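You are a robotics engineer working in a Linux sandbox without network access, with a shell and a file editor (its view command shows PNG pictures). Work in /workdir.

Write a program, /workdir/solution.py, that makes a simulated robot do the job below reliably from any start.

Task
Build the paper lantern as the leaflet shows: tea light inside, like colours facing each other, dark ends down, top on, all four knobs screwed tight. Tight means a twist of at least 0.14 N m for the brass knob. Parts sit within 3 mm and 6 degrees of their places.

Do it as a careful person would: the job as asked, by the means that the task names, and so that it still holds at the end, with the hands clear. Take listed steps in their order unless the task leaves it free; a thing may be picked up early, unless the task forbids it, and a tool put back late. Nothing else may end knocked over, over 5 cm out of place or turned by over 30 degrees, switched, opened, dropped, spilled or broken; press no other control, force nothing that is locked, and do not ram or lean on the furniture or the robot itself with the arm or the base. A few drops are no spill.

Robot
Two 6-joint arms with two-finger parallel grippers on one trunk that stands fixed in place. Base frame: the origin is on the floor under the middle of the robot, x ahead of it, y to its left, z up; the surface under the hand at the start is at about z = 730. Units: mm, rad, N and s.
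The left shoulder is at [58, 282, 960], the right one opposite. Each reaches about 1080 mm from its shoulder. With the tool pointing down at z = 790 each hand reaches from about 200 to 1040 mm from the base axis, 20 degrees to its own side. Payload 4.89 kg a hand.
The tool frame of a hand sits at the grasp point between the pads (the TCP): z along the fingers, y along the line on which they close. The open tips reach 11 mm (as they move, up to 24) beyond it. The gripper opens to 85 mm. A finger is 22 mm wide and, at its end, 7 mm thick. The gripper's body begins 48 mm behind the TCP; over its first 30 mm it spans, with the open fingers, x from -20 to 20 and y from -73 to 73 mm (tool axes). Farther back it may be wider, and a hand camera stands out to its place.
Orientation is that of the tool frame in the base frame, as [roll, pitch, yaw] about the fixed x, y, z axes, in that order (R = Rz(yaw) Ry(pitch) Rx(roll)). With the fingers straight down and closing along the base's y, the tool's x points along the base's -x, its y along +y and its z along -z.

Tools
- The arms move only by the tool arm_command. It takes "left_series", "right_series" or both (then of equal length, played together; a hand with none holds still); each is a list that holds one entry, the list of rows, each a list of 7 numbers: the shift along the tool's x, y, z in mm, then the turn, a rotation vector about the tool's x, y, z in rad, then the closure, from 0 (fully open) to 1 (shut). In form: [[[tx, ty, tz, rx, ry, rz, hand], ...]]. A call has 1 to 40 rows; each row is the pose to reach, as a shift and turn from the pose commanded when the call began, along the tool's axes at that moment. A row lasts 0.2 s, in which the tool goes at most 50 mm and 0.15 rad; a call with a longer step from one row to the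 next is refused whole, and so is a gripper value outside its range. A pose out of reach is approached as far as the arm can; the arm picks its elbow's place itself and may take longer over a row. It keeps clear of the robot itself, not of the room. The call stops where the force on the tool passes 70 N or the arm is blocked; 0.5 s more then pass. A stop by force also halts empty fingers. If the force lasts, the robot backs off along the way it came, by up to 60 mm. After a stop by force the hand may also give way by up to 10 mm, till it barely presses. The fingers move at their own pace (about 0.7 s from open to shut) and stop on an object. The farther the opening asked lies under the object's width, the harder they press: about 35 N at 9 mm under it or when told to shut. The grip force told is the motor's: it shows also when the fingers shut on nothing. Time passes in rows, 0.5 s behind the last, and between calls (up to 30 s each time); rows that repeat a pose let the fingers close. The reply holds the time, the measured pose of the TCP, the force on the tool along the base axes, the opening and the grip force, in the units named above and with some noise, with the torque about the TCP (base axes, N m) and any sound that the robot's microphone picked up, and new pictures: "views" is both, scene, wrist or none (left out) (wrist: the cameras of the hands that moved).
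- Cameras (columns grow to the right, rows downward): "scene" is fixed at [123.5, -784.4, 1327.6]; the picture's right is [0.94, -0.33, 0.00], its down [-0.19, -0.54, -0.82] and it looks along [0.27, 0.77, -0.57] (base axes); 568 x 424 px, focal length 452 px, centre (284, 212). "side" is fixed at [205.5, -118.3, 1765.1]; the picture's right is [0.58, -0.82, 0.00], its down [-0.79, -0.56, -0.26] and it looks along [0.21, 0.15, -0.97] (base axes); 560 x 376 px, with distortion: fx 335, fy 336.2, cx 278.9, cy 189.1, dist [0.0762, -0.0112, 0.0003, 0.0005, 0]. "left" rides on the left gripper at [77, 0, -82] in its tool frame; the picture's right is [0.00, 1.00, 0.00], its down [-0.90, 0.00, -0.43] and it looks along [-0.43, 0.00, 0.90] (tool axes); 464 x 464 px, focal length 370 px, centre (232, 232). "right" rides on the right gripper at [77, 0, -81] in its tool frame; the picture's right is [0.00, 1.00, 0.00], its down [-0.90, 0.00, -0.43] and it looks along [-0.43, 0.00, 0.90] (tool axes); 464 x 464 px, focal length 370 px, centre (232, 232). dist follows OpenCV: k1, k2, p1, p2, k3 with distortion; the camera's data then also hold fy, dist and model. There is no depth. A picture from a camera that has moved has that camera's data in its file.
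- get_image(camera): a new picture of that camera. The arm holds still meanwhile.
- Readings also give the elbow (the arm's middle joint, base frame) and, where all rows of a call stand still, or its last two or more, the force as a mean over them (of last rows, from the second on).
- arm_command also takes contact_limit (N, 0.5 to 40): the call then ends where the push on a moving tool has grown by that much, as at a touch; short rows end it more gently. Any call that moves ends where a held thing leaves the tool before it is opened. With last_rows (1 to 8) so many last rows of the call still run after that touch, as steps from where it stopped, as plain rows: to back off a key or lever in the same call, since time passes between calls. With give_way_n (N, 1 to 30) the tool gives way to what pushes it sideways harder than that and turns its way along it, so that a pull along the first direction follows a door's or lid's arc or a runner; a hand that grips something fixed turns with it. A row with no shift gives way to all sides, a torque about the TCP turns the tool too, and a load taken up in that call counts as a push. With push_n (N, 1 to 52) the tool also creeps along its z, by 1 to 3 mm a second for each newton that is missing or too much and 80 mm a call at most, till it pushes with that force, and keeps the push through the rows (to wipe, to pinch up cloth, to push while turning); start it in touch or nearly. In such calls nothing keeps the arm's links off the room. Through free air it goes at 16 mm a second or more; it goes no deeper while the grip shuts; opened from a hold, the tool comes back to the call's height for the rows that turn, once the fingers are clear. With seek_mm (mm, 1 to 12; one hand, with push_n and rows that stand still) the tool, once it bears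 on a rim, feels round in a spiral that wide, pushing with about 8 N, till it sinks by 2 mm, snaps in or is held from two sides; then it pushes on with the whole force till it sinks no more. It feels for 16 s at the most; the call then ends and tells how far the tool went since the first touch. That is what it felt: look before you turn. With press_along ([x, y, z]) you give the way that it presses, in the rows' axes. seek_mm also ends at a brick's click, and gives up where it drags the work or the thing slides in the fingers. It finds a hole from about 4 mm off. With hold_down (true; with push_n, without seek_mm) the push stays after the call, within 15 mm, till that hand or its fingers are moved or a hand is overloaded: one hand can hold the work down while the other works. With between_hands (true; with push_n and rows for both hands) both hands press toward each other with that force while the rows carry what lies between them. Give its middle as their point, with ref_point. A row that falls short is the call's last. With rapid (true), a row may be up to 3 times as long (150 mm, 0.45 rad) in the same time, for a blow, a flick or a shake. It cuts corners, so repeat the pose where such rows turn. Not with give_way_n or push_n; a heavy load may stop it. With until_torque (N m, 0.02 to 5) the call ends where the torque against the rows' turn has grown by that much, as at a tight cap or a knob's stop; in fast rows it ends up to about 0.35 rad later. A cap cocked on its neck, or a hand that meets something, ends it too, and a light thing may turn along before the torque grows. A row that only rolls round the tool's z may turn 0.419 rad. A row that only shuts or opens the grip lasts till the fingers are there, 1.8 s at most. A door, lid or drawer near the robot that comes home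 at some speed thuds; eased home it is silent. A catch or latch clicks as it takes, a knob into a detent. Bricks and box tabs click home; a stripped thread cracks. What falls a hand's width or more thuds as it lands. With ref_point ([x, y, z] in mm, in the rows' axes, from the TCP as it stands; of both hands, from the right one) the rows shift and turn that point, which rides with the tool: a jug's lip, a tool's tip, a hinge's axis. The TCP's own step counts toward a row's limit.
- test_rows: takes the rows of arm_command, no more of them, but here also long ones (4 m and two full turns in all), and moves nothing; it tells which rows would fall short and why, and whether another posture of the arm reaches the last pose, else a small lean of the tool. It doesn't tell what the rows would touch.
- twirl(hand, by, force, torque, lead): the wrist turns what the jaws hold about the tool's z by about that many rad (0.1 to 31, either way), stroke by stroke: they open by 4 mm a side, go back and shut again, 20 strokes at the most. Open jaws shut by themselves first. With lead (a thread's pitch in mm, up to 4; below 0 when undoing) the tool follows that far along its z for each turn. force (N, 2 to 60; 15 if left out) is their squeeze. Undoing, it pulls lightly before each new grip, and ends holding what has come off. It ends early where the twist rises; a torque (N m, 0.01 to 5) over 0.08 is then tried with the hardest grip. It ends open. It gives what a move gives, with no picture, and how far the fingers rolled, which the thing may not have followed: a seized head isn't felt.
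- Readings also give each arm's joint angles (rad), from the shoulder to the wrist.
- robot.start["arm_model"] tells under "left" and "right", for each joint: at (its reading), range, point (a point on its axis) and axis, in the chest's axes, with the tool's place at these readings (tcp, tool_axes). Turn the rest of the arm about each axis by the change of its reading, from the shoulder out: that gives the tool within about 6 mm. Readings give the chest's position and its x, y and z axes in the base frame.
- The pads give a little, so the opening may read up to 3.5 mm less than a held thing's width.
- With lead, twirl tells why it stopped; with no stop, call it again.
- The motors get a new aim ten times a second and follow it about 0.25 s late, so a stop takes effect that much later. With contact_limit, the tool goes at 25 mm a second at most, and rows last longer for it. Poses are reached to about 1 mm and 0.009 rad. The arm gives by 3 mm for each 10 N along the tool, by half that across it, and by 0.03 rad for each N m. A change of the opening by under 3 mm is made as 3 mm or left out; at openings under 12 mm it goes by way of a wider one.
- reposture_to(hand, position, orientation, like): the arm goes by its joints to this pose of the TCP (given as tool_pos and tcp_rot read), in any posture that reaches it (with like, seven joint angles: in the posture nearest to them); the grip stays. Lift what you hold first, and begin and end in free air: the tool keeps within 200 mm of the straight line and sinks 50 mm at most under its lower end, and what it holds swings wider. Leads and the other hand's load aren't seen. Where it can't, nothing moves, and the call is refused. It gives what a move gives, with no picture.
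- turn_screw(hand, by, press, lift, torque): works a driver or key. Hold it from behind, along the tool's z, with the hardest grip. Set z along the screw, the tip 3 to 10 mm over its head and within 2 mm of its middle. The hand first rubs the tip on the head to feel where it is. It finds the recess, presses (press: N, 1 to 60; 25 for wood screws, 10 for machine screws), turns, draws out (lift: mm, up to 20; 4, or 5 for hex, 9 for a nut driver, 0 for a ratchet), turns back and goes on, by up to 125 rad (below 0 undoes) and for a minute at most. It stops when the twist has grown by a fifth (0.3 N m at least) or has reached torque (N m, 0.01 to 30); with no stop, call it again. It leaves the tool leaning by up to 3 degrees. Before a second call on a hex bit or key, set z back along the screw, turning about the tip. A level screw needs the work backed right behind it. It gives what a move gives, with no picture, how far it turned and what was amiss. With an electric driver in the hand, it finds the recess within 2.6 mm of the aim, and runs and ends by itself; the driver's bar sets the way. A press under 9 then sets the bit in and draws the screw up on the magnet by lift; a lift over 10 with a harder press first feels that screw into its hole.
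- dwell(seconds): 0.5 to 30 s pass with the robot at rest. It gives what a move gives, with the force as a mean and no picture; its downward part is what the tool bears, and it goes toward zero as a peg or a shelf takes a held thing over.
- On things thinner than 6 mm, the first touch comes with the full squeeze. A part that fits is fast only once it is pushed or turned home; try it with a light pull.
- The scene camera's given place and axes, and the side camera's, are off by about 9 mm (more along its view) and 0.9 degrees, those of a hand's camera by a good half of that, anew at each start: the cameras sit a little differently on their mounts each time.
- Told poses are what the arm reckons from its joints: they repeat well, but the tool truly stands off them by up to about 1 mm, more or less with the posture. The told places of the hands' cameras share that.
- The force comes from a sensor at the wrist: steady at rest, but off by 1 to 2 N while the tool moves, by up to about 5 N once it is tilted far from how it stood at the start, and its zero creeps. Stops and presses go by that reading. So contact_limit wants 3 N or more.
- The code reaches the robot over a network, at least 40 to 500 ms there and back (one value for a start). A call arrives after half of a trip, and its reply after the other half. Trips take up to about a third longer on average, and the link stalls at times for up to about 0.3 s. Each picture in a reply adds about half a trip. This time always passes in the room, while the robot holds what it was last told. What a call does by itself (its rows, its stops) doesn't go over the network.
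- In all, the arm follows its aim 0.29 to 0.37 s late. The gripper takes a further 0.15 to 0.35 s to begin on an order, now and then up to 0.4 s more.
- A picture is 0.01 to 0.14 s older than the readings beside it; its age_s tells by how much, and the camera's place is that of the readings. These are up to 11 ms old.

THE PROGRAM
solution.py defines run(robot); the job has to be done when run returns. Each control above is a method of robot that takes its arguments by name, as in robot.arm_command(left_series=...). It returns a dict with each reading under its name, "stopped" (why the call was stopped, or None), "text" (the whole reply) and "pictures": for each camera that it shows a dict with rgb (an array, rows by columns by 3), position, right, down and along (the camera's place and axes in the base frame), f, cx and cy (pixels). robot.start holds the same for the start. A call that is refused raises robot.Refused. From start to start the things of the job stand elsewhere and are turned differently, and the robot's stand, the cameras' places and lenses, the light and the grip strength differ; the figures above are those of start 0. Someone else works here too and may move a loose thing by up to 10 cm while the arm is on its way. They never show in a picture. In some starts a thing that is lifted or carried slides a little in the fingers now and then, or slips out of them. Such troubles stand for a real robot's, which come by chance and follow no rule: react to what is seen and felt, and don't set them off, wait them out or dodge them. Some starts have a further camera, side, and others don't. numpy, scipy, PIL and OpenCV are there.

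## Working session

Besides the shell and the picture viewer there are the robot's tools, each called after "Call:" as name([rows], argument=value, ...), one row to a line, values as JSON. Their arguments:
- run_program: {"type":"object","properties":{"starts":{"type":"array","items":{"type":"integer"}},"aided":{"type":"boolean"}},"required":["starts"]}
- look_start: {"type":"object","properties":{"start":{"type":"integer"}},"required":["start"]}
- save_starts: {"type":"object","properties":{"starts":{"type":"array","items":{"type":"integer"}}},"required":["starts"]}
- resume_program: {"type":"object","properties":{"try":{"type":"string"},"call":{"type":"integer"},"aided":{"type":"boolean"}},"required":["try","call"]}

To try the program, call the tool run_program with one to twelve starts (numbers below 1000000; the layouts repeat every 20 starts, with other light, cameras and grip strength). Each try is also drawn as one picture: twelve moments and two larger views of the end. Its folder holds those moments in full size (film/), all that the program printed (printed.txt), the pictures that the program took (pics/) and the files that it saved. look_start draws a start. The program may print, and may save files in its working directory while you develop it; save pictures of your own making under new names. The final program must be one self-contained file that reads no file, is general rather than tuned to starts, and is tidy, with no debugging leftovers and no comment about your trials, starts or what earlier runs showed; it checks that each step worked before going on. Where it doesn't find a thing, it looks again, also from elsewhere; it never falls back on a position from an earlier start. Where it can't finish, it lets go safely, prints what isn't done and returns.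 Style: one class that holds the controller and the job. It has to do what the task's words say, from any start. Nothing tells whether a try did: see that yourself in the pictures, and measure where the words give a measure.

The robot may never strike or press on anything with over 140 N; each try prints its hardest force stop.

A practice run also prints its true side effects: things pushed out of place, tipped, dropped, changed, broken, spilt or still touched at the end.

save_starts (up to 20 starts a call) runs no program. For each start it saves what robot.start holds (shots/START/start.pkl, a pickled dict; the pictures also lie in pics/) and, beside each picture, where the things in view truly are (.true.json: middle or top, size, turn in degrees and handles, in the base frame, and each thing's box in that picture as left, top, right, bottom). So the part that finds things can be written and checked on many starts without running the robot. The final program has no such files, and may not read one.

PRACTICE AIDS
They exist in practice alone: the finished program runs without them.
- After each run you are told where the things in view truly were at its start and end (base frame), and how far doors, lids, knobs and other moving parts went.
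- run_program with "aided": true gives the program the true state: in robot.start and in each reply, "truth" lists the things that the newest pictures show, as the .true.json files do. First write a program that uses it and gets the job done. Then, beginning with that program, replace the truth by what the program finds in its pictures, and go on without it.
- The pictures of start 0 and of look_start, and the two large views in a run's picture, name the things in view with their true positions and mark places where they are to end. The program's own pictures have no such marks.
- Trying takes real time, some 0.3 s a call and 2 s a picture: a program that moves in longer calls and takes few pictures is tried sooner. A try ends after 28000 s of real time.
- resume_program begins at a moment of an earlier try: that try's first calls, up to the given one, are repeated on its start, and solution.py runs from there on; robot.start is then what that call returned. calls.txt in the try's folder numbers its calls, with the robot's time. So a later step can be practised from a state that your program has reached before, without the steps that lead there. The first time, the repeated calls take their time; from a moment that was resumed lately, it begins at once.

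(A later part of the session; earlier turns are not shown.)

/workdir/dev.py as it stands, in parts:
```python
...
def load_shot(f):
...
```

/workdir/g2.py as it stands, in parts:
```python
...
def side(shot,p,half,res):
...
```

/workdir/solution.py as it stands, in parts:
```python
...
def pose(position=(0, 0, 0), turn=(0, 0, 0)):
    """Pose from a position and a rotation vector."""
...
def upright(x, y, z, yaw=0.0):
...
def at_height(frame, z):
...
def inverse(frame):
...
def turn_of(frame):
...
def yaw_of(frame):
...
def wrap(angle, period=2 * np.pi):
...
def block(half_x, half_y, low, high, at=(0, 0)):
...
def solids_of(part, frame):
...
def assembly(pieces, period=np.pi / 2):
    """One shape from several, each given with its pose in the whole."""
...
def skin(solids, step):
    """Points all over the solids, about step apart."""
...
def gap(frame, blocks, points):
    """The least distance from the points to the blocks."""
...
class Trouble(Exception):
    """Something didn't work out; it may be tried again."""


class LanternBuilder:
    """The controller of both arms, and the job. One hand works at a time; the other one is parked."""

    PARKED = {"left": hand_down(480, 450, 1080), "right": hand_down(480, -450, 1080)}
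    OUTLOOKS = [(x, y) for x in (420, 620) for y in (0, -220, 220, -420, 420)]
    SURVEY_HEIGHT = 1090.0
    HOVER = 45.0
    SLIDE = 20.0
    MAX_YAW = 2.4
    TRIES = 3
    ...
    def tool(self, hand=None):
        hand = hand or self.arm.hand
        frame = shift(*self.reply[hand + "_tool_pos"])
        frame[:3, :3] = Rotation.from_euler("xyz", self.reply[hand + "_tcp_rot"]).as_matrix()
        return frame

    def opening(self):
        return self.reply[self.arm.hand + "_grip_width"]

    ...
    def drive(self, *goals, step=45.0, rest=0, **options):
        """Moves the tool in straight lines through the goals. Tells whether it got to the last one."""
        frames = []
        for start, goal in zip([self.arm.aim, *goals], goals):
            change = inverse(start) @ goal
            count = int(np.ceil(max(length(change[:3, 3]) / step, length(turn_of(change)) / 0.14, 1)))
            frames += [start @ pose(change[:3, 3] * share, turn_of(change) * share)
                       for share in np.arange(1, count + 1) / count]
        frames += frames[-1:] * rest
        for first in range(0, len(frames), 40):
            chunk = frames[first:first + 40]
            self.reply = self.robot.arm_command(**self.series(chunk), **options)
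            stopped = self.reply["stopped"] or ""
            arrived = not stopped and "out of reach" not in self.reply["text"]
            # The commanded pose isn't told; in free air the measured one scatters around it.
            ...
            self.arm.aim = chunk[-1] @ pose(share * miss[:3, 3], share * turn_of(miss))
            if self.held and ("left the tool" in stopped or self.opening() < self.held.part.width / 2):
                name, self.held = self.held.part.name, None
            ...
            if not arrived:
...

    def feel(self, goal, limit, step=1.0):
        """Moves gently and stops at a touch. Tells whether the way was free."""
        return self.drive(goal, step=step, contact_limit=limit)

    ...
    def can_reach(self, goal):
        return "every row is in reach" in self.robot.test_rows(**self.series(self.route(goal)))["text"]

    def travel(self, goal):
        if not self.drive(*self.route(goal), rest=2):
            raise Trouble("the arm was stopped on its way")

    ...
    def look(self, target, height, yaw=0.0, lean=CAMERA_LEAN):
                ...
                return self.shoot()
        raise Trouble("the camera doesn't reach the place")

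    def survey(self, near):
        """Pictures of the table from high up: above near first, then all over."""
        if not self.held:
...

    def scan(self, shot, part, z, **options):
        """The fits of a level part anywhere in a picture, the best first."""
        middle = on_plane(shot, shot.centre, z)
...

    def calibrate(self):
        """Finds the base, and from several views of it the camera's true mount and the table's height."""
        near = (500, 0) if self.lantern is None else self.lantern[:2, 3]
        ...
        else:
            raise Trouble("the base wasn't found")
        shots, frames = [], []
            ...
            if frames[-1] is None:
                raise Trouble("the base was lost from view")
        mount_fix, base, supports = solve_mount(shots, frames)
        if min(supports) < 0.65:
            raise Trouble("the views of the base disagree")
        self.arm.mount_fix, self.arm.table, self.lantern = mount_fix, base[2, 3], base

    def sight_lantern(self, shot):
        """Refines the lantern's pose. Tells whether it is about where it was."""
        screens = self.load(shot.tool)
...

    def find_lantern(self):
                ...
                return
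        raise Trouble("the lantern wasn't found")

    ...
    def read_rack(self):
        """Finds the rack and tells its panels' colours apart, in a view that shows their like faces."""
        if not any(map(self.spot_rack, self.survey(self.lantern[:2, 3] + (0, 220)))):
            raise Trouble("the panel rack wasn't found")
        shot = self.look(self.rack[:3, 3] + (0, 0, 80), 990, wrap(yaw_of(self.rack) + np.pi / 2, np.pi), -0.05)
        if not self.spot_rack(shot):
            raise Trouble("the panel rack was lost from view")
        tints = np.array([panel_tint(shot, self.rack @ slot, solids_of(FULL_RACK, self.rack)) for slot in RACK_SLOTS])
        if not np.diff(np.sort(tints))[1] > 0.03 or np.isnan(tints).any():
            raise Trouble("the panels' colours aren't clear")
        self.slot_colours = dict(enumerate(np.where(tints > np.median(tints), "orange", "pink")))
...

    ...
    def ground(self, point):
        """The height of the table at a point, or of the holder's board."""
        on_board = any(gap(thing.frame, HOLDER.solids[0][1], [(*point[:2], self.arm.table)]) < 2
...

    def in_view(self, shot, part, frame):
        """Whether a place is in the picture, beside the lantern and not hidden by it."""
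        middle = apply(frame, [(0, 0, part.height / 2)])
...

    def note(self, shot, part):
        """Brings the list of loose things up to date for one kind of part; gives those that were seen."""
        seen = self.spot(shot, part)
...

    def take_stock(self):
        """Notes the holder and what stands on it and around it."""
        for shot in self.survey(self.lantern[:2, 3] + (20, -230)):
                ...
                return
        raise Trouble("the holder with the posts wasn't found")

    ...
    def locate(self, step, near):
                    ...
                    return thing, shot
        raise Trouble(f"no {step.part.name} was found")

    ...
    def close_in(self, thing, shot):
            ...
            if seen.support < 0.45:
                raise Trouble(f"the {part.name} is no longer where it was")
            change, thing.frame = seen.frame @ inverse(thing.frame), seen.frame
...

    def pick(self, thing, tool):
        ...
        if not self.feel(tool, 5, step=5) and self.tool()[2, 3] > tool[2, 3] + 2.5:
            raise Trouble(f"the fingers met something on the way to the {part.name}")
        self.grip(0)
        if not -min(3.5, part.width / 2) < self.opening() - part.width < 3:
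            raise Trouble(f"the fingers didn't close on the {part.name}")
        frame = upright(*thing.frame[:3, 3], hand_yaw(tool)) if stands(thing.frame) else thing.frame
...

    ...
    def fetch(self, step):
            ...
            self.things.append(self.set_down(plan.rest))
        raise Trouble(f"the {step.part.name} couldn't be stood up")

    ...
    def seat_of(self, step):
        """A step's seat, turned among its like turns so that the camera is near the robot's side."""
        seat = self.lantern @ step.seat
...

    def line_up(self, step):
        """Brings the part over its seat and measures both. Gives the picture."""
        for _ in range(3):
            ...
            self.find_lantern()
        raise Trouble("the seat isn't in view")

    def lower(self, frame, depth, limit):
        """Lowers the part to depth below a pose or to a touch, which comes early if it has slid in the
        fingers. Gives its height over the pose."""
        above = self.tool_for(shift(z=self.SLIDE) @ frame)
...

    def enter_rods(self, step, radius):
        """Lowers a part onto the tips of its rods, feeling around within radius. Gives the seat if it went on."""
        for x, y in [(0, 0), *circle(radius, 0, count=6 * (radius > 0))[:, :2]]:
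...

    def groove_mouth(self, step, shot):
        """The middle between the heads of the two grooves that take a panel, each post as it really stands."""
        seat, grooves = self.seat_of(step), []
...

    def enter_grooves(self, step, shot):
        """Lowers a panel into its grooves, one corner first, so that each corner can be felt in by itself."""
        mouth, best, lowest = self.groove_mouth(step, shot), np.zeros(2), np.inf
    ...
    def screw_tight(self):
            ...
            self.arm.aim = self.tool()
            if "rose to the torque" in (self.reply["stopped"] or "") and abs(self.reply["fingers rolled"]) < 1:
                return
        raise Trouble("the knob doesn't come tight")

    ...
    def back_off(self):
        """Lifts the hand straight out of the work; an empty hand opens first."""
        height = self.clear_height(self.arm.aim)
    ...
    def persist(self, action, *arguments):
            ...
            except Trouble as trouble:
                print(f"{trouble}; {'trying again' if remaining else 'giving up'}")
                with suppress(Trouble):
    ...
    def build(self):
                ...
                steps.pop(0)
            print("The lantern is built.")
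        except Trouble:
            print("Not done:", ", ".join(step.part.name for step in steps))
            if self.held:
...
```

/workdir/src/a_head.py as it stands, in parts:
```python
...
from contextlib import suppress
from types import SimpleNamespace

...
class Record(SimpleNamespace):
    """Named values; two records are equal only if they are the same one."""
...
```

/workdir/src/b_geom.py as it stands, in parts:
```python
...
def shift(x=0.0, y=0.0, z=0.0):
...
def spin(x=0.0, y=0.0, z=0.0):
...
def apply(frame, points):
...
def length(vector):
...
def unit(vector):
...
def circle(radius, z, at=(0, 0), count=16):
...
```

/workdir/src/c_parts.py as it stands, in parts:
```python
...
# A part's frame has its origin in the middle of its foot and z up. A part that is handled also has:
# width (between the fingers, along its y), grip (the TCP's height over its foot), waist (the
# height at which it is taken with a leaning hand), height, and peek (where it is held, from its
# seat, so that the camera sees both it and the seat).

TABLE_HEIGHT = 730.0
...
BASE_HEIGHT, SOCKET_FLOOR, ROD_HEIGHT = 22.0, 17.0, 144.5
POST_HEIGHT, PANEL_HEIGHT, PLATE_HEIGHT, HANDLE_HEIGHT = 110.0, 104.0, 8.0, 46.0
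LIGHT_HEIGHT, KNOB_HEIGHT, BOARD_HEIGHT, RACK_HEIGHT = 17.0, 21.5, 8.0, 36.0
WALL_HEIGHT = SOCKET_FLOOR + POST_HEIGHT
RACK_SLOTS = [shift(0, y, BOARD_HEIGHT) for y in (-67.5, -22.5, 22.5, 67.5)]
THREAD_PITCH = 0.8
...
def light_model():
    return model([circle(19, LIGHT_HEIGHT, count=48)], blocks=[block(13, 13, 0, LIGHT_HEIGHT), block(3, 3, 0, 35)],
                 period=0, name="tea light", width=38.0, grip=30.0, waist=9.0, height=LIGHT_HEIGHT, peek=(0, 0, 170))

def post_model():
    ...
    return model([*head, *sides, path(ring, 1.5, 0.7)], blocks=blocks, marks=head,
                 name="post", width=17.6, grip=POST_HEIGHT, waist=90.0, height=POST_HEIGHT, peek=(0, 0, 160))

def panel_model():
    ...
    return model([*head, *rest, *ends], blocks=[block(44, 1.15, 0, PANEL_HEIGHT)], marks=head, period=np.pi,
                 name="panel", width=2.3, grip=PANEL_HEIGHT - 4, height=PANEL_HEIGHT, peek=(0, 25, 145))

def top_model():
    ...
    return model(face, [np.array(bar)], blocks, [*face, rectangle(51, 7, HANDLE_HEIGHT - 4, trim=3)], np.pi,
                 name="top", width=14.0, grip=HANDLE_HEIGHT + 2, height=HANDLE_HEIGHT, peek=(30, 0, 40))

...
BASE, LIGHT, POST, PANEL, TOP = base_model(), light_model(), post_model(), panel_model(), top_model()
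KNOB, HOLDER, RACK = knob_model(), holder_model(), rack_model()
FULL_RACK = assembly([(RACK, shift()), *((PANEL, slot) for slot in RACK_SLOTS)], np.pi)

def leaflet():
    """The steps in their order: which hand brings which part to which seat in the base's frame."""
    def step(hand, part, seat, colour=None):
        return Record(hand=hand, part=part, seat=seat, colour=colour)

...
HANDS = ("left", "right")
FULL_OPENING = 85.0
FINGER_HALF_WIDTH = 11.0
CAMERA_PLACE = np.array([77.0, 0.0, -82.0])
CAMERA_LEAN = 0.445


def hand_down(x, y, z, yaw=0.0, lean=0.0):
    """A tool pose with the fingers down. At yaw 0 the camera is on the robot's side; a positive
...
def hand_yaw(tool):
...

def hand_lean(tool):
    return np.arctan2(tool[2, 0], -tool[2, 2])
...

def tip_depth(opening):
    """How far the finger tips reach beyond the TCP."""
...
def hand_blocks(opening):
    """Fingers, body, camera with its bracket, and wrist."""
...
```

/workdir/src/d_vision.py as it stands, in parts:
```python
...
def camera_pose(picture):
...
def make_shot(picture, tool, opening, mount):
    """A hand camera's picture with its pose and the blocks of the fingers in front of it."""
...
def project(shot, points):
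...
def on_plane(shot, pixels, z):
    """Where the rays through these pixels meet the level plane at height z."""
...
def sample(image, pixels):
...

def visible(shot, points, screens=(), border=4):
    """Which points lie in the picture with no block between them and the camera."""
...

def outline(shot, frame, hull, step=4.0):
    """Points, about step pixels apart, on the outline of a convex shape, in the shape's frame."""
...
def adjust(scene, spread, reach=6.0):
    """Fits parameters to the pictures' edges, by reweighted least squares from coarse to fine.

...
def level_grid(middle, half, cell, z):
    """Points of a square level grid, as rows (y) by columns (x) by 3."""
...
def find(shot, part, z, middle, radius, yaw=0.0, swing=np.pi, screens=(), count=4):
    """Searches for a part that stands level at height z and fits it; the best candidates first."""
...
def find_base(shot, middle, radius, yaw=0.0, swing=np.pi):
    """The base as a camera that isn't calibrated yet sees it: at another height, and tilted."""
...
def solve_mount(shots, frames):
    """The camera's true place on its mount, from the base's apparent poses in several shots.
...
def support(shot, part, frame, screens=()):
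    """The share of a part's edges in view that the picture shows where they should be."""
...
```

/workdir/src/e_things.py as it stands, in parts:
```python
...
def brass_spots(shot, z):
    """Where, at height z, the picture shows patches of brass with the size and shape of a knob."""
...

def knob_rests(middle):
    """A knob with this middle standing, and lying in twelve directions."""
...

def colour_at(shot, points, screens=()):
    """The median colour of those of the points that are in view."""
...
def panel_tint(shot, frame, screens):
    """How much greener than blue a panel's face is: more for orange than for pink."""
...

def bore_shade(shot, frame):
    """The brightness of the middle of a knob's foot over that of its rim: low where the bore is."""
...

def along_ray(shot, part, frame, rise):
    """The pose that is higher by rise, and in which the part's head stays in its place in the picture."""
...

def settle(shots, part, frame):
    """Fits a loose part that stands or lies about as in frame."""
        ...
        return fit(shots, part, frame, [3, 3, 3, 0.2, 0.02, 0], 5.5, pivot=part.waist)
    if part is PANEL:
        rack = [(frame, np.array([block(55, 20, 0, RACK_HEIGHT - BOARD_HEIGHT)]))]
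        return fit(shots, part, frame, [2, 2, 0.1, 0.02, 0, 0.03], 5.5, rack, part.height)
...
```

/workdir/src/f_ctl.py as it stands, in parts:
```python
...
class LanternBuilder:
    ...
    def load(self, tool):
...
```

View /workdir/v/a.png

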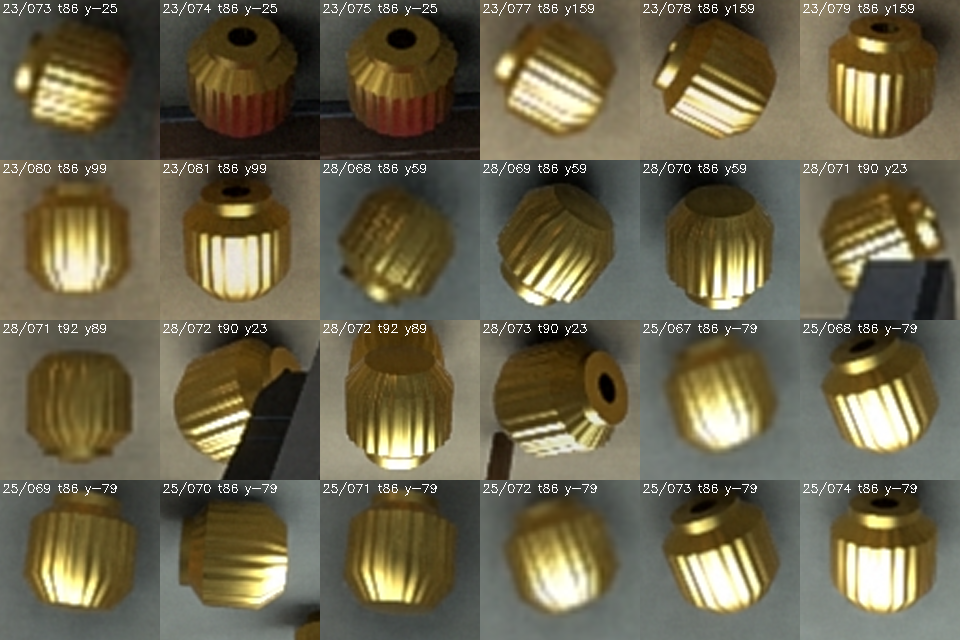

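```bash
cd /workdir && cat > t10.py <<'E'
from dev import *
def flute_score(shot, frame):
    ring = np.vstack([circle(r, z, count=48)[:, :3] for r, z in ((10.6,7.5),(10.6,9.5),(10.6,12),(10.6,14))])
    points = apply(frame, ring)
    outward = unit(ring * (1, 1, 0)) @ frame[:3, :3].T
    facing = np.sum(outward * unit(shot.camera[:3, 3] - points), axis=1) > 0.45
    points = points[facing & visible(shot, points)]
    if not len(points): return 0.0
    pixels = project(shot, points)
    along = unit(project(shot, points + 0.2 * frame[:3, 2]) - pixels)
    a, b = (np.sum((sample(shot.image, pixels + way) - sample(shot.image, pixels - way))[:, 0] ** 2) for way in (along[:, ::-1] * (1, -1), along))
    return (a - b) / (a + b + 20*len(points))
def bore_score(shot, frame):
    if -frame[:3,2] @ unit(shot.camera[:3,3]-frame[:3,3]) < 0.25: return 0.0
    spots=np.array([(x,y,0) for x in np.arange(-3,3.1,1) for y in np.arange(-3,3.1,1)])
    v=sample(shot.image, project(shot,apply(frame,spots)))[:,0]
    return 1-v.min()/np.percentile(v,75)
def rests(middle):
    turns = [spin(), spin(y=np.pi), *(spin(z=k * np.pi / 24) @ spin(y=1.53) for k in range(48))]
    return [shift(*middle) @ turn @ shift(z=-KNOB.waist) for turn in turns]
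for run in ('017_start23','017_start28','016_start25','017_start30'):
    for f in sorted(glob.glob(f'runs/{run}/s[0-9]*.pkl')):
        m=pickle.load(open(f,'rb'))
        if m['held'] or not (m['tag'].endswith('locate/look') or m['tag'].endswith('close_in')) or m['nbuilt']<11: continue
        s=load_shot(f)
        t=min([t for t in m['truth'] if t['name']=='brass knob'],key=lambda t:length(project(s,np.array([t['centre']]))[0]-232),default=None)
        if t is None: continue
        c=np.array(t['centre'])+(0,0,m['table']-730); R=rests(c)
        fs=np.array([flute_score(s,F) for F in R]); k=fs[2:26].argmax()+2
        print(run[-2:],f[-7:-4],m['tag'][-8:],'true',t['tilt'],t['yaw'],f'| up {fs[0]:.2f} lying {fs[k]:.2f} at {(k-2)*7.5:.0f} bore {bore_score(s,R[k]):.2f} {bore_score(s,R[k+24]):.2f} down {bore_score(s,R[1]):.2f}')
E
python3 t10.py
```

```text
23 058 ate/look true 0 -90.0 | up 0.00 lying 0.70 at 82 bore 0.00 0.00 down 0.33
23 059 close_in true 0 -90.0 | up 0.00 lying 0.85 at 98 bore 0.00 0.00 down 0.12
23 062 ate/look true 0 1.0 | up 0.00 lying 0.73 at 112 bore 0.00 0.00 down 0.37
23 063 close_in true 0 1.0 | up 0.00 lying 0.89 at 90 bore 0.00 0.00 down 0.03
23 064 ate/look true 0 -54.0 | up 0.00 lying 0.66 at 98 bore 0.00 0.00 down 0.30
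23 065 close_in true 0 -54.0 | up 0.00 lying 0.80 at 75 bore 0.00 0.00 down 0.06
23 068 ate/look true 0 166.0 | up 0.00 lying 0.70 at 98 bore 0.00 0.00 down 0.32
23 069 close_in true 0 166.0 | up 0.00 lying 0.85 at 120 bore 0.00 0.00 down 0.06
23 073 ate/look true 86 -25.0 | up 0.00 lying 0.77 at 75 bore 0.00 0.00 down 0.67
23 074 close_in true 86 -25.0 | up -0.32 lying 0.79 at 75 bore 0.96 0.00 down 0.32
23 075 close_in true 86 -25.0 | up -0.34 lying 0.76 at 75 bore 0.98 0.00 down 0.26
23 077 ate/look true 86 159.0 | up 0.00 lying 0.95 at 60 bore 0.00 0.00 down 0.55
23 078 close_in true 86 159.0 | up 0.00 lying 0.95 at 60 bore 0.00 0.00 down 0.63
23 079 close_in true 86 159.0 | up -0.82 lying 0.98 at 60 bore 0.87 0.00 down 0.72
23 080 ate/look true 86 99.0 | up 0.00 lying 0.52 at 172 bore 0.00 0.00 down 0.49
23 081 close_in true 86 99.0 | up 0.00 lying 0.98 at 0 bore 0.92 0.00 down 0.15
23 082 close_in true 86 99.0 | up 0.00 lying 0.98 at 0 bore 0.85 0.00 down 0.17
23 083 ate/look true 86 99.0 | up 0.00 lying 0.54 at 172 bore 0.00 0.00 down 0.49
23 084 close_in true 86 99.0 | up 0.00 lying 0.98 at 0 bore 0.82 0.00 down 0.12
23 085 close_in true 86 99.0 | up 0.00 lying 0.95 at 0 bore 0.90 0.00 down 0.11
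23 087 ate/look true 86 98.0 | up 0.00 lying 0.51 at 30 bore 0.00 0.00 down 0.49
23 088 close_in true 86 98.0 | up 0.00 lying 0.92 at 22 bore 0.85 0.00 down 0.26
28 058 ate/look true 0 -90.0 | up 0.00 lying 0.68 at 82 bore 0.00 0.00 down 0.32
28 059 close_in true 0 -90.0 | up 0.00 lying 0.82 at 128 bore 0.00 0.00 down 0.07
28 062 ate/look true 0 -119.0 | up 0.00 lying 0.67 at 90 bore 0.00 0.00 down 0.24
28 063 close_in true 0 -119.0 | up 0.00 lying 0.83 at 98 bore 0.00 0.00 down 0.10
28 064 ate/look true 0 -118.0 | up 0.00 lying 0.78 at 98 bore 0.00 0.00 down 0.34
28 065 close_in true 0 -118.0 | up 0.00 lying 0.89 at 98 bore 0.00 0.00 down 0.06
28 066 ate/look true 0 98.0 | up 0.00 lying 0.64 at 112 bore 0.00 0.00 down 0.26
28 067 close_in true 0 98.0 | up 0.00 lying 0.77 at 105 bore 0.00 0.00 down 0.39
28 068 ate/look true 86 59.0 | up 0.00 lying 0.33 at 30 bore 0.00 0.00 down 0.27
28 069 close_in true 86 59.0 | up 0.00 lying 0.82 at 150 bore 0.00 0.81 down 0.63
28 070 close_in true 86 59.0 | up 0.00 lying 0.92 at 150 bore 0.00 0.79 down 0.64
28 071 ate/look true 0 99.0 | up 0.00 lying 0.32 at 0 bore 0.00 0.00 down 0.18
28 072 close_in true 0 99.0 | up 0.00 lying 0.27 at 105 bore 0.00 0.00 down 0.29
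28 073 close_in true 92 89.0 | up 0.21 lying 0.32 at 15 bore 0.08 0.00 down 0.02
28 074 close_in true 0 99.0 | up 0.00 lying 0.31 at 105 bore 0.00 0.00 down 0.16
28 075 close_in true 92 89.0 | up 0.23 lying 0.51 at 15 bore 0.04 0.00 down 0.01
25 058 ate/look true 0 -90.0 | up 0.00 lying 0.68 at 90 bore 0.00 0.00 down 0.33
25 059 close_in true 0 -90.0 | up 0.58 lying 0.72 at 172 bore 0.00 0.24 down 0.06
25 062 ate/look true 0 102.0 | up 0.00 lying 0.71 at 90 bore 0.00 0.00 down 0.35
25 063 close_in true 0 102.0 | up 0.00 lying 0.79 at 150 bore 0.00 0.26 down 0.01
25 067 ate/look true 86 -79.0 | up 0.00 lying 0.59 at 105 bore 0.00 0.00 down 0.45
25 068 close_in true 86 -79.0 | up -0.93 lying 0.98 at 22 bore 0.91 0.00 down 0.09
25 069 close_in true 86 -79.0 | up 0.00 lying 0.74 at 15 bore 0.00 0.00 down 0.47
25 070 close_in true 86 -79.0 | up -0.56 lying 0.82 at 15 bore 0.00 0.00 down 0.49
25 071 close_in true 86 -79.0 | up 0.00 lying 0.68 at 45 bore 0.00 0.00 down 0.31
25 072 ate/look true 86 -79.0 | up 0.00 lying 0.50 at 105 bore 0.00 0.00 down 0.46
25 073 close_in true 86 -79.0 | up -0.94 lying 0.98 at 22 bore 0.87 0.00 down 0.20
25 074 close_in true 86 -79.0 | up -0.97 lying 0.95 at 22 bore 0.91 0.00 down 0.14
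25 075 close_in true 86 -79.0 | up 0.00 lying 0.77 at 15 bore 0.00 0.00 down 0.51
25 076 close_in true 86 -79.0 | up -0.39 lying 0.78 at 38 bore 0.00 0.00 down 0.21
25 077 ate/look true 86 -79.0 | up 0.00 lying 0.54 at 105 bore 0.00 0.00 down 0.44
25 078 close_in true 86 -79.0 | up -0.89 lying 0.97 at 22 bore 0.92 0.00 down 0.13
25 079 close_in true 86 -79.0 | up 0.00 lying 0.76 at 15 bore 0.00 0.00 down 0.41
25 080 close_in true 86 -79.0 | up -0.62 lying 0.77 at 22 bore 0.00 0.00 down 0.49
25 081 close_in true 86 -79.0 | up -0.94 lying 0.96 at 22 bore 0.89 0.00 down 0.35
25 082 ate/look true 86 -79.0 | up 0.00 lying 0.56 at 105 bore 0.00 0.00 down 0.44
25 083 close_in true 86 -79.0 | up -0.92 lying 0.98 at 22 bore 0.87 0.00 down 0.10
25 084 close_in true 86 -79.0 | up 0.00 lying 0.78 at 15 bore 0.00 0.00 down 0.45
25 085 ate/look true 0 -158.0 | up 0.00 lying 0.72 at 90 bore 0.00 0.00 down 0.33
25 086 close_in true 0 -158.0 | up 0.03 lying 0.80 at 82 bore 0.00 0.00 down 0.00
25 089 ate/look true 0 84.0 | up 0.00 lying 0.65 at 98 bore 0.00 0.00 down 0.31
25 090 close_in true 0 84.0 | up -0.21 lying 0.71 at 82 bore 0.00 0.00 down 0.03
30 058 ate/look true 0 -90.0 | up 0.00 lying 0.67 at 105 bore 0.00 0.00 down 0.30
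30 059 close_in true 0 -90.0 | up 0.00 lying 0.68 at 90 bore 0.00 0.00 down 0.25
30 062 ate/look true 0 -121.0 | up 0.00 lying 0.68 at 112 bore 0.00 0.00 down 0.26
30 063 close_in true 0 -121.0 | up 0.00 lying 0.79 at 98 bore 0.00 0.00 down 0.11
30 066 ate/look true 0 -177.0 | up 0.00 lying 0.75 at 112 bore 0.00 0.00 down 0.37
30 067 close_in true 0 -177.0 | up 0.00 lying 0.83 at 142 bore 0.00 0.24 down 0.04
30 070 ate/look true 0 -106.0 | up 0.00 lying 0.67 at 90 bore 0.00 0.00 down 0.27
30 071 close_in true 0 -106.0 | up 0.00 lying 0.77 at 45 bore 0.00 0.00 down 0.08
```

```bash
cd /workdir && python3 - <<'E'
def edit(p):
    global s, path
    path=p; s=open(p).read()
def rep(a,b):
    global s
    assert s.count(a)==1,(s.count(a),a)
    s=s.replace(a,b)
def between(a,b,new):
    global s
    i=s.index(a); j=s.index(b,i) if b else len(s)
    s=s[:i]+new+s[j:]
def save(): open(path,'w').write(s)

edit('src/c_parts.py')
rep('''# width (between the fingers, along its y), grip (the TCP's height over its foot), waist (the
# height at which it is taken with a leaning hand), height, and peek (where it is held, from its
# seat, so that the camera sees both it and the seat).''','''# width (between the fingers, along its y), waist (the height at which the fingers aim), grip (the
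# TCP's height when it is taken from above), height, and peek (where it is held, from its seat and
# with y outward, so that the camera sees both it and the seat).''')
rep('width=38.0, grip=30.0, waist=9.0,','width=38.0, grip=30.0, waist=11.0,')
rep('grip=POST_HEIGHT, waist=90.0, height=POST_HEIGHT, peek=(0, 0, 160)','grip=100.0, waist=90.0, height=POST_HEIGHT, peek=(0, 0, 160)')
rep('width=2.3, grip=PANEL_HEIGHT - 4, height=PANEL_HEIGHT, peek=(0, 25, 145)','width=2.3, grip=94.0, waist=85.0, height=PANEL_HEIGHT, peek=(0, 27, 145)')
rep('width=14.0, grip=HANDLE_HEIGHT + 2, height','width=14.0, grip=44.0, waist=38.0, height')
rep("        return Record(hand=hand, part=part, seat=seat, colour=colour)","        return Record(hand=hand, part=part, seat=seat, colour=colour, begun=False)")
rep('''def leaflet():''','''def middle_of(part, frame):
    return apply(frame, (0, 0, part.height / 2))


def head_of(part):
    """The part as far as it shows from above."""
    return Record(**{**vars(part), "edges": part.marks})


def turned_over(part, frame):
    return frame @ shift(z=part.height) @ spin(y=np.pi)


def stands(frame):
    return frame[2, 2] > 0.99


def leaflet():''')
between("def hand_lean","def tip_depth",'''def halfway(first, second):
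    """The tool pose between two others that turns the wrist the way that it can."""
    tilts = [turn_of(inverse(hand_down(0, 0, 0, hand_yaw(tool))) @ tool) for tool in (first, second)]
    level = hand_down(*(first[:3, 3] + second[:3, 3]) / 2, (hand_yaw(first) + hand_yaw(second)) / 2)
    return level @ pose(turn=np.mean(tilts, axis=0))


def viewpoint(target, distance, yaw=0.0, lean=CAMERA_LEAN):
    """The tool pose from which the camera has target in the middle of its picture, this far away."""
    along = np.array([-np.sin(CAMERA_LEAN), 0, np.cos(CAMERA_LEAN)])
    return hand_down(*target, yaw, lean) @ shift(*-(CAMERA_PLACE + distance * along))


''')
s+='''

def bite_room(tool, width, depth):
    """How far the finger tips may reach past a point that lies depth above a floor."""
    slant = np.abs(tool[2, :3])
    return (depth - 1.5 - FINGER_HALF_WIDTH * slant[0] - (width / 2 + 16) * slant[1]) / slant[2]
'''
save()

edit('src/e_things.py')
between("def knob_rests","def colour_at",'''def crossing(shots, points):
    """The point that is nearest to the rays from each shot's camera through its point."""
    eyes = [shot.camera[:3, 3] for shot in shots]
    across = [np.eye(3) - np.outer(way, way) for way in unit(np.subtract(points, eyes))]
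    pull = 1e-3 * np.eye(3)
    return np.linalg.solve(sum(across) + pull, sum(a @ eye for a, eye in zip(across, eyes)) + pull @ points[0])


def knob_likeness(shot, frame):
    """How well a picture shows a knob's flutes, and its bore, as they would be in this pose."""
    flutes = [(10.6, z, 0.0) for z in (7.5, 9.5, 12, 14)] + [(9.6, 17.1, 0.55), (8.5, 18.9, 0.55)]
    places = [frame @ spin(z=turn) @ shift(radius, 0, z) @ spin(y=-slope)
              for turn in np.arange(36) * np.pi / 18 for radius, z, slope in flutes]
    outward, _, ways, points = np.moveaxis(np.array(places)[:, :3], 2, 0)
    eye = shot.camera[:3, 3]
    facing = (np.sum(outward * unit(eye - points), axis=1) > 0.45) & visible(shot, points)
    if not facing.any():
        return 0.0
    pixels = project(shot, points[facing])
    along = unit(project(shot, (points + 0.2 * ways)[facing]) - pixels)
    over, down = (np.sum((sample(shot.image, pixels + way) - sample(shot.image, pixels - way))[:, 0] ** 2)
                  for way in (along[:, ::-1] * (1, -1), along))
    likeness = (over - down) / (over + down + 20 * len(pixels))
    patch = level_grid((0, 0), 3, 1, 0).reshape(-1, 3)
    for end, sign in ((frame, 1), (turned_over(KNOB, frame), -1)):
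        if end[:3, 2] @ unit(eye - end[:3, 3]) < -0.25:
            shades = sample(shot.image, project(shot, apply(end, patch)))[:, 0]
            likeness += sign * (0.6 - shades.min() / np.percentile(shades, 75))
    return likeness


def knob_pose(shots, middle):
    """The pose of the knob that several pictures show near middle: standing, upside down or lying."""
    spots = [min(brass_spots(shot, middle[2]), key=lambda spot: length(spot - middle), default=None) for shot in shots]
    seen = [(shot, spot) for shot, spot in zip(shots, spots) if spot is not None and length(spot - middle) < 20]
    if len(seen) > 1:
        middle = crossing(*zip(*seen))
    turns = [spin(), spin(y=np.pi), *(spin(z=k * np.pi / 24) @ spin(y=1.53) for k in range(48))]
    frames = [shift(*middle) @ turn @ shift(z=-KNOB.waist) for turn in turns]
    return max(frames, key=lambda frame: sum(knob_likeness(shot, frame) for shot in shots))


''')
between("def bore_shade","def along_ray",'''def panel_corner(shot, frame):
    """The pixel at which the bright head of a held panel ends, on the camera's side."""
    places = np.arange(-60, -30, 0.1)
    line = project(shot, apply(frame, [[(x, y, PANEL_HEIGHT) for x in places] for y in (-0.4, 0, 0.4)]))
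    light = cv2.GaussianBlur(sample(shot.image, line)[..., 0].mean(0)[None], (0, 0), 2)[0]
    return line[1, 5 + np.argmax(light[10:] - light[:-10])]


''')
between("def settle",None,'''def settle(shots, part, frame, screens=()):
    """Fits a loose part that stands or lies about as in frame."""
    if part is KNOB and not stands(frame):
        return fit(shots, part, frame, [1, 1, 1, 0.03, 0.02, 0], 2.5, screens, part.waist)
    if not stands(frame):
        return fit(shots, part, frame, [2, 2, 2, 0.04, 0.04, 0.1 * (part.period > 0)], 5.5, screens, part.height / 2)
    if part is PANEL:
        rack = [(frame, np.array([block(55, 20, 0, RACK_HEIGHT - BOARD_HEIGHT)]))]
        return fit(shots, part, frame, [2, 2, 0.1, 0.02, 0, 0.03], 5.5, [*rack, *screens], part.height)
    return fit(shots, part, frame, [3, 3, 1, 0, 0, 0.05 * (part.period > 0)], 8, screens)


def examine(shots, part, frame, screens=()):
    """A loose part's pose from several pictures, given how it looked in the first one."""
    rises = (0, BOARD_HEIGHT, -BOARD_HEIGHT) if stands(frame) and part is not PANEL else (0,)
    fits = [settle(shots, part, along_ray(shots[0], part, frame, rise), screens) for rise in rises]
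    return max(fits, key=lambda result: result.support + 0.1 * (result is fits[0]))
''')
save()
E
cat > src/f_ctl.py <<'E'


# -------------------------------------------------------------------------------------- the job

class Trouble(Exception):
    """Something didn't work out; it may be tried again."""


class LanternBuilder:
    """The controller of both arms, and the job. One hand works at a time; the other one is parked."""

    PARKED = {"left": hand_down(480, 450, 1080), "right": hand_down(480, -450, 1080)}
    OUTLOOKS = [(x, y) for x in (420, 620) for y in (0, -220, 220, -420, 420)]
    HOVER = 45.0
    SLIDE = 22.0
    MAX_YAW = 2.4
    TRIES = 8
    TIGHT = 0.2

    def __init__(self, robot):
        self.robot = robot
        self.reply = robot.start
        self.arms = {hand: Record(hand=hand, aim=self.tool(hand), closure=0.0, table=TABLE_HEIGHT,
                                  mount=inverse(self.tool(hand)) @ camera_pose(robot.start["pictures"][hand]))
                     for hand in HANDS}
        self.arm = self.arms["right"]
        self.held = None
        self.lost = None
        self.lantern = upright(500, 0, TABLE_HEIGHT)
        self.built = [(BASE, shift())]
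        self.things = []
        self.slot_colours = {}

    # ---------------------------------------------------------------------------------- moving

    def tool(self, hand=None):
        hand = hand or self.arm.hand
        frame = shift(*self.reply[hand + "_tool_pos"])
        frame[:3, :3] = Rotation.from_euler("xyz", self.reply[hand + "_tcp_rot"]).as_matrix()
        return frame

    def opening(self):
        return self.reply[self.arm.hand + "_grip_width"]

    def series(self, frames):
        changes = [inverse(self.arm.aim) @ frame for frame in frames]
        rows = [[*map(float, change[:3, 3]), *map(float, turn_of(change)), self.arm.closure] for change in changes]
        return {self.arm.hand + "_series": [rows]}

    def drive(self, *goals, step=45.0, rest=0, **options):
        """Moves the tool in straight lines through the goals. Tells whether it got to the last one."""
        frames = []
        for start, goal in zip([self.arm.aim, *goals], goals):
            change = inverse(start) @ goal
            count = int(np.ceil(max(length(change[:3, 3]) / step, length(turn_of(change)) / 0.14, 1)))
            frames += [start @ pose(change[:3, 3] * share, turn_of(change) * share)
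                       for share in np.arange(1, count + 1) / count]
        frames += frames[-1:] * rest
        for first in range(0, len(frames), 40):
            chunk = frames[first:first + 40]
            self.reply = self.robot.arm_command(**self.series(chunk), **options)
            stopped = self.reply["stopped"] or ""
            arrived = not stopped and "out of reach" not in self.reply["text"]
            # The commanded pose isn't told; in free air the measured one scatters around it.
            share = 1.0 if not arrived else 0.0 if options else 0.25
            miss = inverse(chunk[-1]) @ self.tool()
            self.arm.aim = chunk[-1] @ pose(share * miss[:3, 3], share * turn_of(miss))
            if self.held and ("left the tool" in stopped or self.opening() < self.held.part.width / 2):
                part, self.lost, self.held = self.held.part, self.tool()[:3, 3], None
                raise Trouble(f"the {part.name} slipped out of the fingers")
            if not arrived:
                return False
        return True

    def feel(self, goal, limit, step=1.0):
        """Moves gently and stops at a touch. Tells whether the way was free."""
        return self.drive(goal, step=step, contact_limit=limit)

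    def grip(self, opening):
        self.arm.closure = float(np.clip(1 - opening / FULL_OPENING, 0, 1))
        self.drive(self.arm.aim, rest=2)

    def load(self, tool):
        return solids_of(self.held.part, tool @ self.held.frame) if self.held else []

    def scenery(self, but=None):
        """The solids of the lantern and of the loose things."""
        things = [thing for thing in self.things if thing is not but]
        return [*self.lantern_solids(), *(solid for thing in things for solid in solids_of(thing.part, thing.frame))]

    def lantern_solids(self, frame=None):
        return solids_of(assembly(self.built), self.lantern if frame is None else frame)

    def crossing_height(self, start, goal):
        """The TCP height at which the hand and its load get across between two poses, however they turn."""
        hand = np.vstack([skin([(tool, hand_blocks(self.opening())), *self.load(tool)], 60) - tool[:3, 3]
                          for tool in (start, goal)])
        points = np.vstack([skin(self.scenery(), 30), (*start[:2, 3], self.arm.table + HANDLE_HEIGHT)])
        way, offsets = (goal - start)[:2, 3], points[:, :2] - start[:2, 3]
        away = length(offsets - np.outer(np.clip(offsets @ way / (way @ way + 1e-6), 0, 1), way))
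        below = away[:, None] < length(hand[:, :2]) + 30
        return np.max(points[:, 2:] - hand[:, 2], where=below, initial=0) + self.SLIDE

    def route(self, goal):
        """Up, across and down."""
        start = self.arm.aim
        height = max(self.crossing_height(start, goal), start[2, 3], goal[2, 3])
        up, over = at_height(start, height), at_height(goal, height)
        return [up, halfway(up, over), over, goal]

    def can_reach(self, goal):
        return "every row is in reach" in self.robot.test_rows(**self.series(self.route(goal)))["text"]

    def travel(self, goal):
        if not self.drive(*self.route(goal), rest=2):
            raise Trouble("the arm was stopped on its way")

    def park(self):
        self.travel(self.PARKED[self.arm.hand])

    def use(self, hand):
        if hand != self.arm.hand:
            self.park()
            self.arm = self.arms[hand]
            self.lantern = at_height(self.lantern, self.arm.table)

    # ---------------------------------------------------------------------------------- seeing

    def shoot(self):
        picture = self.robot.get_image(camera=self.arm.hand)["pictures"][self.arm.hand]
        return make_shot(picture, self.tool(), self.opening(), self.arm.mount)

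    def look(self, target, height, yaw=0.0, lean=CAMERA_LEAN):
        """A picture of target with the camera this high over the table, and with the lean nearest to
        the given one that the arm reaches."""
        for change in (0, -0.2, 0.2, -0.45, 0.4, -0.7):
            distance = (self.arm.table + height - target[2]) / np.cos(lean + change - CAMERA_LEAN)
            tool = viewpoint(target, distance, yaw, lean + change)
            if self.can_reach(tool):
                self.travel(tool)
                return self.shoot()
        raise Trouble("the camera doesn't reach the place")

    def look_around(self, target, distance, count, but=None):
        """Pictures of target from sides as different as there is room for, from about this far."""
        self.arm.closure = 0.0
        points, screens = self.obstacles(target), self.scenery(but)
        options = []
        for more in (1, 1.3, 1.7, 2.2):
            for lean in (0, 0.45, -0.3, 0.8):
                for yaw in np.arange(-3, 4) * 0.7:
                    tool = viewpoint(target, distance * more, yaw, lean)
                    eye = apply(tool, CAMERA_PLACE)
                    cost = more + 0.4 * abs(lean) + 0.03 * abs(yaw) + 2 * hidden(eye, target[None], screens)[0]
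                    options.append(Record(tool=tool, way=unit(eye - target), cost=cost))
        shots, ways = [], []
        while options and len(shots) < count:
            option = min(options, key=lambda o: o.cost - 1.5 * min([0.7, *(length(o.way - way) for way in ways)]))
            options.remove(option)
            if clearance(option.tool, FULL_OPENING, points) > 12 and self.can_reach(option.tool):
                self.travel(option.tool)
                shots.append(self.shoot())
                ways.append(option.way)
        if len(shots) < 2:
            raise Trouble("the camera doesn't reach the place")
        return shots

    def survey(self, near):
        """Pictures of the table from high up: above near first, then all over."""
        if not self.held:
            self.arm.closure = 0.0
        places = sorted(self.OUTLOOKS, key=lambda place: length(np.subtract(place, near[:2])))
        for x, y in [near[:2], *places]:
            if y * self.own_side() > -250:
                with suppress(Trouble):
                    yield self.look((x, y, self.arm.table), 465)

    def own_side(self):
        return 1 if self.arm.hand == "left" else -1

    def beside_lantern(self):
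        return self.lantern[:3, 3] + (0, 225 * self.own_side(), 0)

    def scan(self, shot, part, z, **options):
        """The fits of a level part anywhere in a picture, the best first."""
        middle = on_plane(shot, shot.centre, z)
        return find(shot, part, z, middle, 0.65 * length(middle - shot.camera[:3, 3]), **options)

    def calibrate(self):
        """Finds the base, and from several views of it the camera's true mount and the table's height."""
        for shot in self.survey(self.lantern[:3, 3]):
            rough = find_base(shot, on_plane(shot, shot.centre, TABLE_HEIGHT), 280)
            if rough is not None:
                break
        else:
            raise Trouble("the base wasn't found")
        self.lantern, shots, frames = at_height(rough, TABLE_HEIGHT), [], []
        for yaw, lean, y, height in ((0, CAMERA_LEAN, 0, 340), (1.5, 0, 0, 312), (0, 0, 70, 312),
                                     (0, -0.3, 0, 275), (0, 0, -70, 312), (-1.5, 0, 0, 312)):
            shots.append(self.look(self.lantern[:3, 3] + (0, y, 50), height, yaw, lean))
            frames.append(find_base(shots[-1], rough[:3, 3], 35, yaw_of(rough), 0.08))
            if frames[-1] is None:
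                raise Trouble("the base was lost from view")
        mount_fix, base, supports = solve_mount(shots, frames)
        if min(supports) < 0.65:
            raise Trouble("the views of the base disagree")
        self.arm.mount, self.arm.table, self.lantern = self.arm.mount @ mount_fix, base[2, 3], base

    def sight_lantern(self, shot):
        """Refines the lantern's pose. Tells whether it is about where it was."""
        screens = self.load(shot.tool)
        whole = fit([shot], assembly(self.built), self.lantern, [3, 3, 0, 0, 0, 0.03], 8, screens)
        if whole.support < 0.5:
            return False
        screens += self.lantern_solids(whole.frame)[1:]
        self.lantern = fit([shot], BASE, whole.frame, [0.5, 0.5, 0, 0, 0, 0.006], 2.5, screens).frame
        return True

    def find_lantern(self):
        for shot in self.survey(self.lantern[:3, 3]):
            fits = self.scan(shot, assembly(self.built), self.arm.table, yaw=yaw_of(self.lantern),
                             screens=self.load(shot.tool))
            if fits and fits[0].support > 0.55:
                self.lantern = upright(*fits[0].frame[:2, 3], self.arm.table, yaw_of(fits[0].frame))
                return
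        raise Trouble("the lantern wasn't found")

    def spot_rack(self, shot):
        """The rack's pose if the picture shows it."""
        before = self.known(RACK)
        fits = self.scan(shot, FULL_RACK, self.arm.table, yaw=yaw_of(before[0].frame) if before else -np.pi / 2)
        if not fits or fits[0].support < (0.35 if before else 0.6):
            return None
        self.things = [thing for thing in self.things if thing.part is not RACK] + [loose(RACK, fits[0].frame)]
        return fits[0].frame

    def read_rack(self):
        """Finds the rack and tells its panels' colours apart, in a view that shows their like faces."""
        rack = next((rack for rack in map(self.spot_rack, self.survey(self.beside_lantern())) if rack is not None), None)
        if rack is None:
            raise Trouble("the panel rack wasn't found")
        shot = self.look(rack[:3, 3] + (0, 0, 80), 340, wrap(yaw_of(rack) + np.pi / 2, np.pi), -0.05)
        rack = self.spot_rack(shot)
        if rack is None:
            raise Trouble("the panel rack was lost from view")
        tints = np.array([panel_tint(shot, rack @ slot, solids_of(FULL_RACK, rack)) for slot in RACK_SLOTS])
        if not np.diff(np.sort(tints))[1] > 0.03 or np.isnan(tints).any():
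            raise Trouble("the panels' colours aren't clear")
        self.slot_colours = dict(enumerate(np.where(tints > np.median(tints), "orange", "pink")))
        self.note(shot, PANEL)

    def spot(self, shot, part):
        """The loose parts of one kind that a picture shows standing, or any knobs."""
        table = self.arm.table
        if part is KNOB:
            frames = [shift(*middle) @ shift(z=-KNOB.waist) for middle in brass_spots(shot, table + KNOB.waist)]
        elif part is PANEL:
            rack = self.spot_rack(shot)
            panels = [] if rack is None else [loose(PANEL, rack @ RACK_SLOTS[slot], colour)
                                              for slot, colour in self.slot_colours.items()]
            return [panel for panel in panels if settle([shot], head_of(PANEL), panel.frame).support > 0.6]
        else:
            fits = self.scan(shot, part, table + BOARD_HEIGHT * (part in (LIGHT, POST)), count=4 + 12 * (part is POST))
            frames = [result.frame for result in fits if result.support > 0.6 and result.count > 0.4 * len(part.marks)]
        things = []
        for frame in frames:
            if part is not HOLDER:
                frame = along_ray(shot, part, frame, self.ground(frame[:3, 3]) - frame[2, 3])
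            if self.in_view(shot, part, frame) and all(length((frame - t.frame)[:3, 3]) > 15 for t in things):
                things.append(loose(part, frame))
        return things

    def ground(self, point):
        """The height of the table at a point, or of the holder's board."""
        on_board = any(gap(thing.frame, HOLDER.solids[0][1], [(*point[:2], self.arm.table)]) < 2
                       for thing in self.known(HOLDER))
        return self.arm.table + BOARD_HEIGHT * on_board

    def in_view(self, shot, part, frame):
        """Whether a place is in the picture, beside the lantern and not hidden by it."""
        tall = BASE_HEIGHT if len(self.built) < 3 else WALL_HEIGHT + 30
        return visible(shot, middle_of(part, frame)[None], [(self.lantern, np.array([block(68, 68, -5, tall)]))], 15)[0]

    def note(self, shot, part):
        """Brings the list of loose things up to date for one kind of part; gives those that were seen."""
        seen = self.spot(shot, part)
        self.things = seen + [thing for thing in self.things if thing.part is not part or not (
            self.in_view(shot, part, thing.frame) or any(length((thing.frame - s.frame)[:3, 3]) < 15 for s in seen))]
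        return seen

    def note_top(self):
        if not any(self.note(shot, TOP) for shot in self.survey(self.lantern[:3, 3] + (170, 0, 0))):
            raise Trouble("the top wasn't found")

    def take_stock(self):
        """Notes the holder and what stands on it and around it."""
        for shot in self.survey(self.beside_lantern()):
            for part in (HOLDER, LIGHT, POST, KNOB):
                self.note(shot, part)
            holders, posts = self.known(HOLDER), self.known(POST)
            if holders and posts:
                if apply(inverse(holders[0].frame), posts[0].frame[:3, 3])[1] < 0:
                    holders[0].frame = holders[0].frame @ spin(z=np.pi)
                return
        raise Trouble("the holder with the posts wasn't found")

    def known(self, part, colour=None):
        things = [thing for thing in self.things if thing.part is part and thing.colour == colour]
        return sorted(things, key=lambda thing: length((thing.frame - self.lantern)[:2, 3]))

    def locate(self, step):
        """A step's part and close pictures of it; it is sought all over if it isn't where it was."""
        survey = self.survey(self.arm.aim[:3, 3])
        for _ in range(20):
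            things = self.known(step.part, step.colour)
            if not things:
                shot = next(survey, None)
                if shot is None:
                    break
                self.note(shot, step.part)
                continue
            head = apply(things[0].frame, (0, 0, step.part.height))
            self.things.remove(things[0])
            try:
                shot = self.look(head, max(head[2] - self.arm.table + 255, 325))
            except Trouble:
                continue
            for thing in self.note(shot, step.part):
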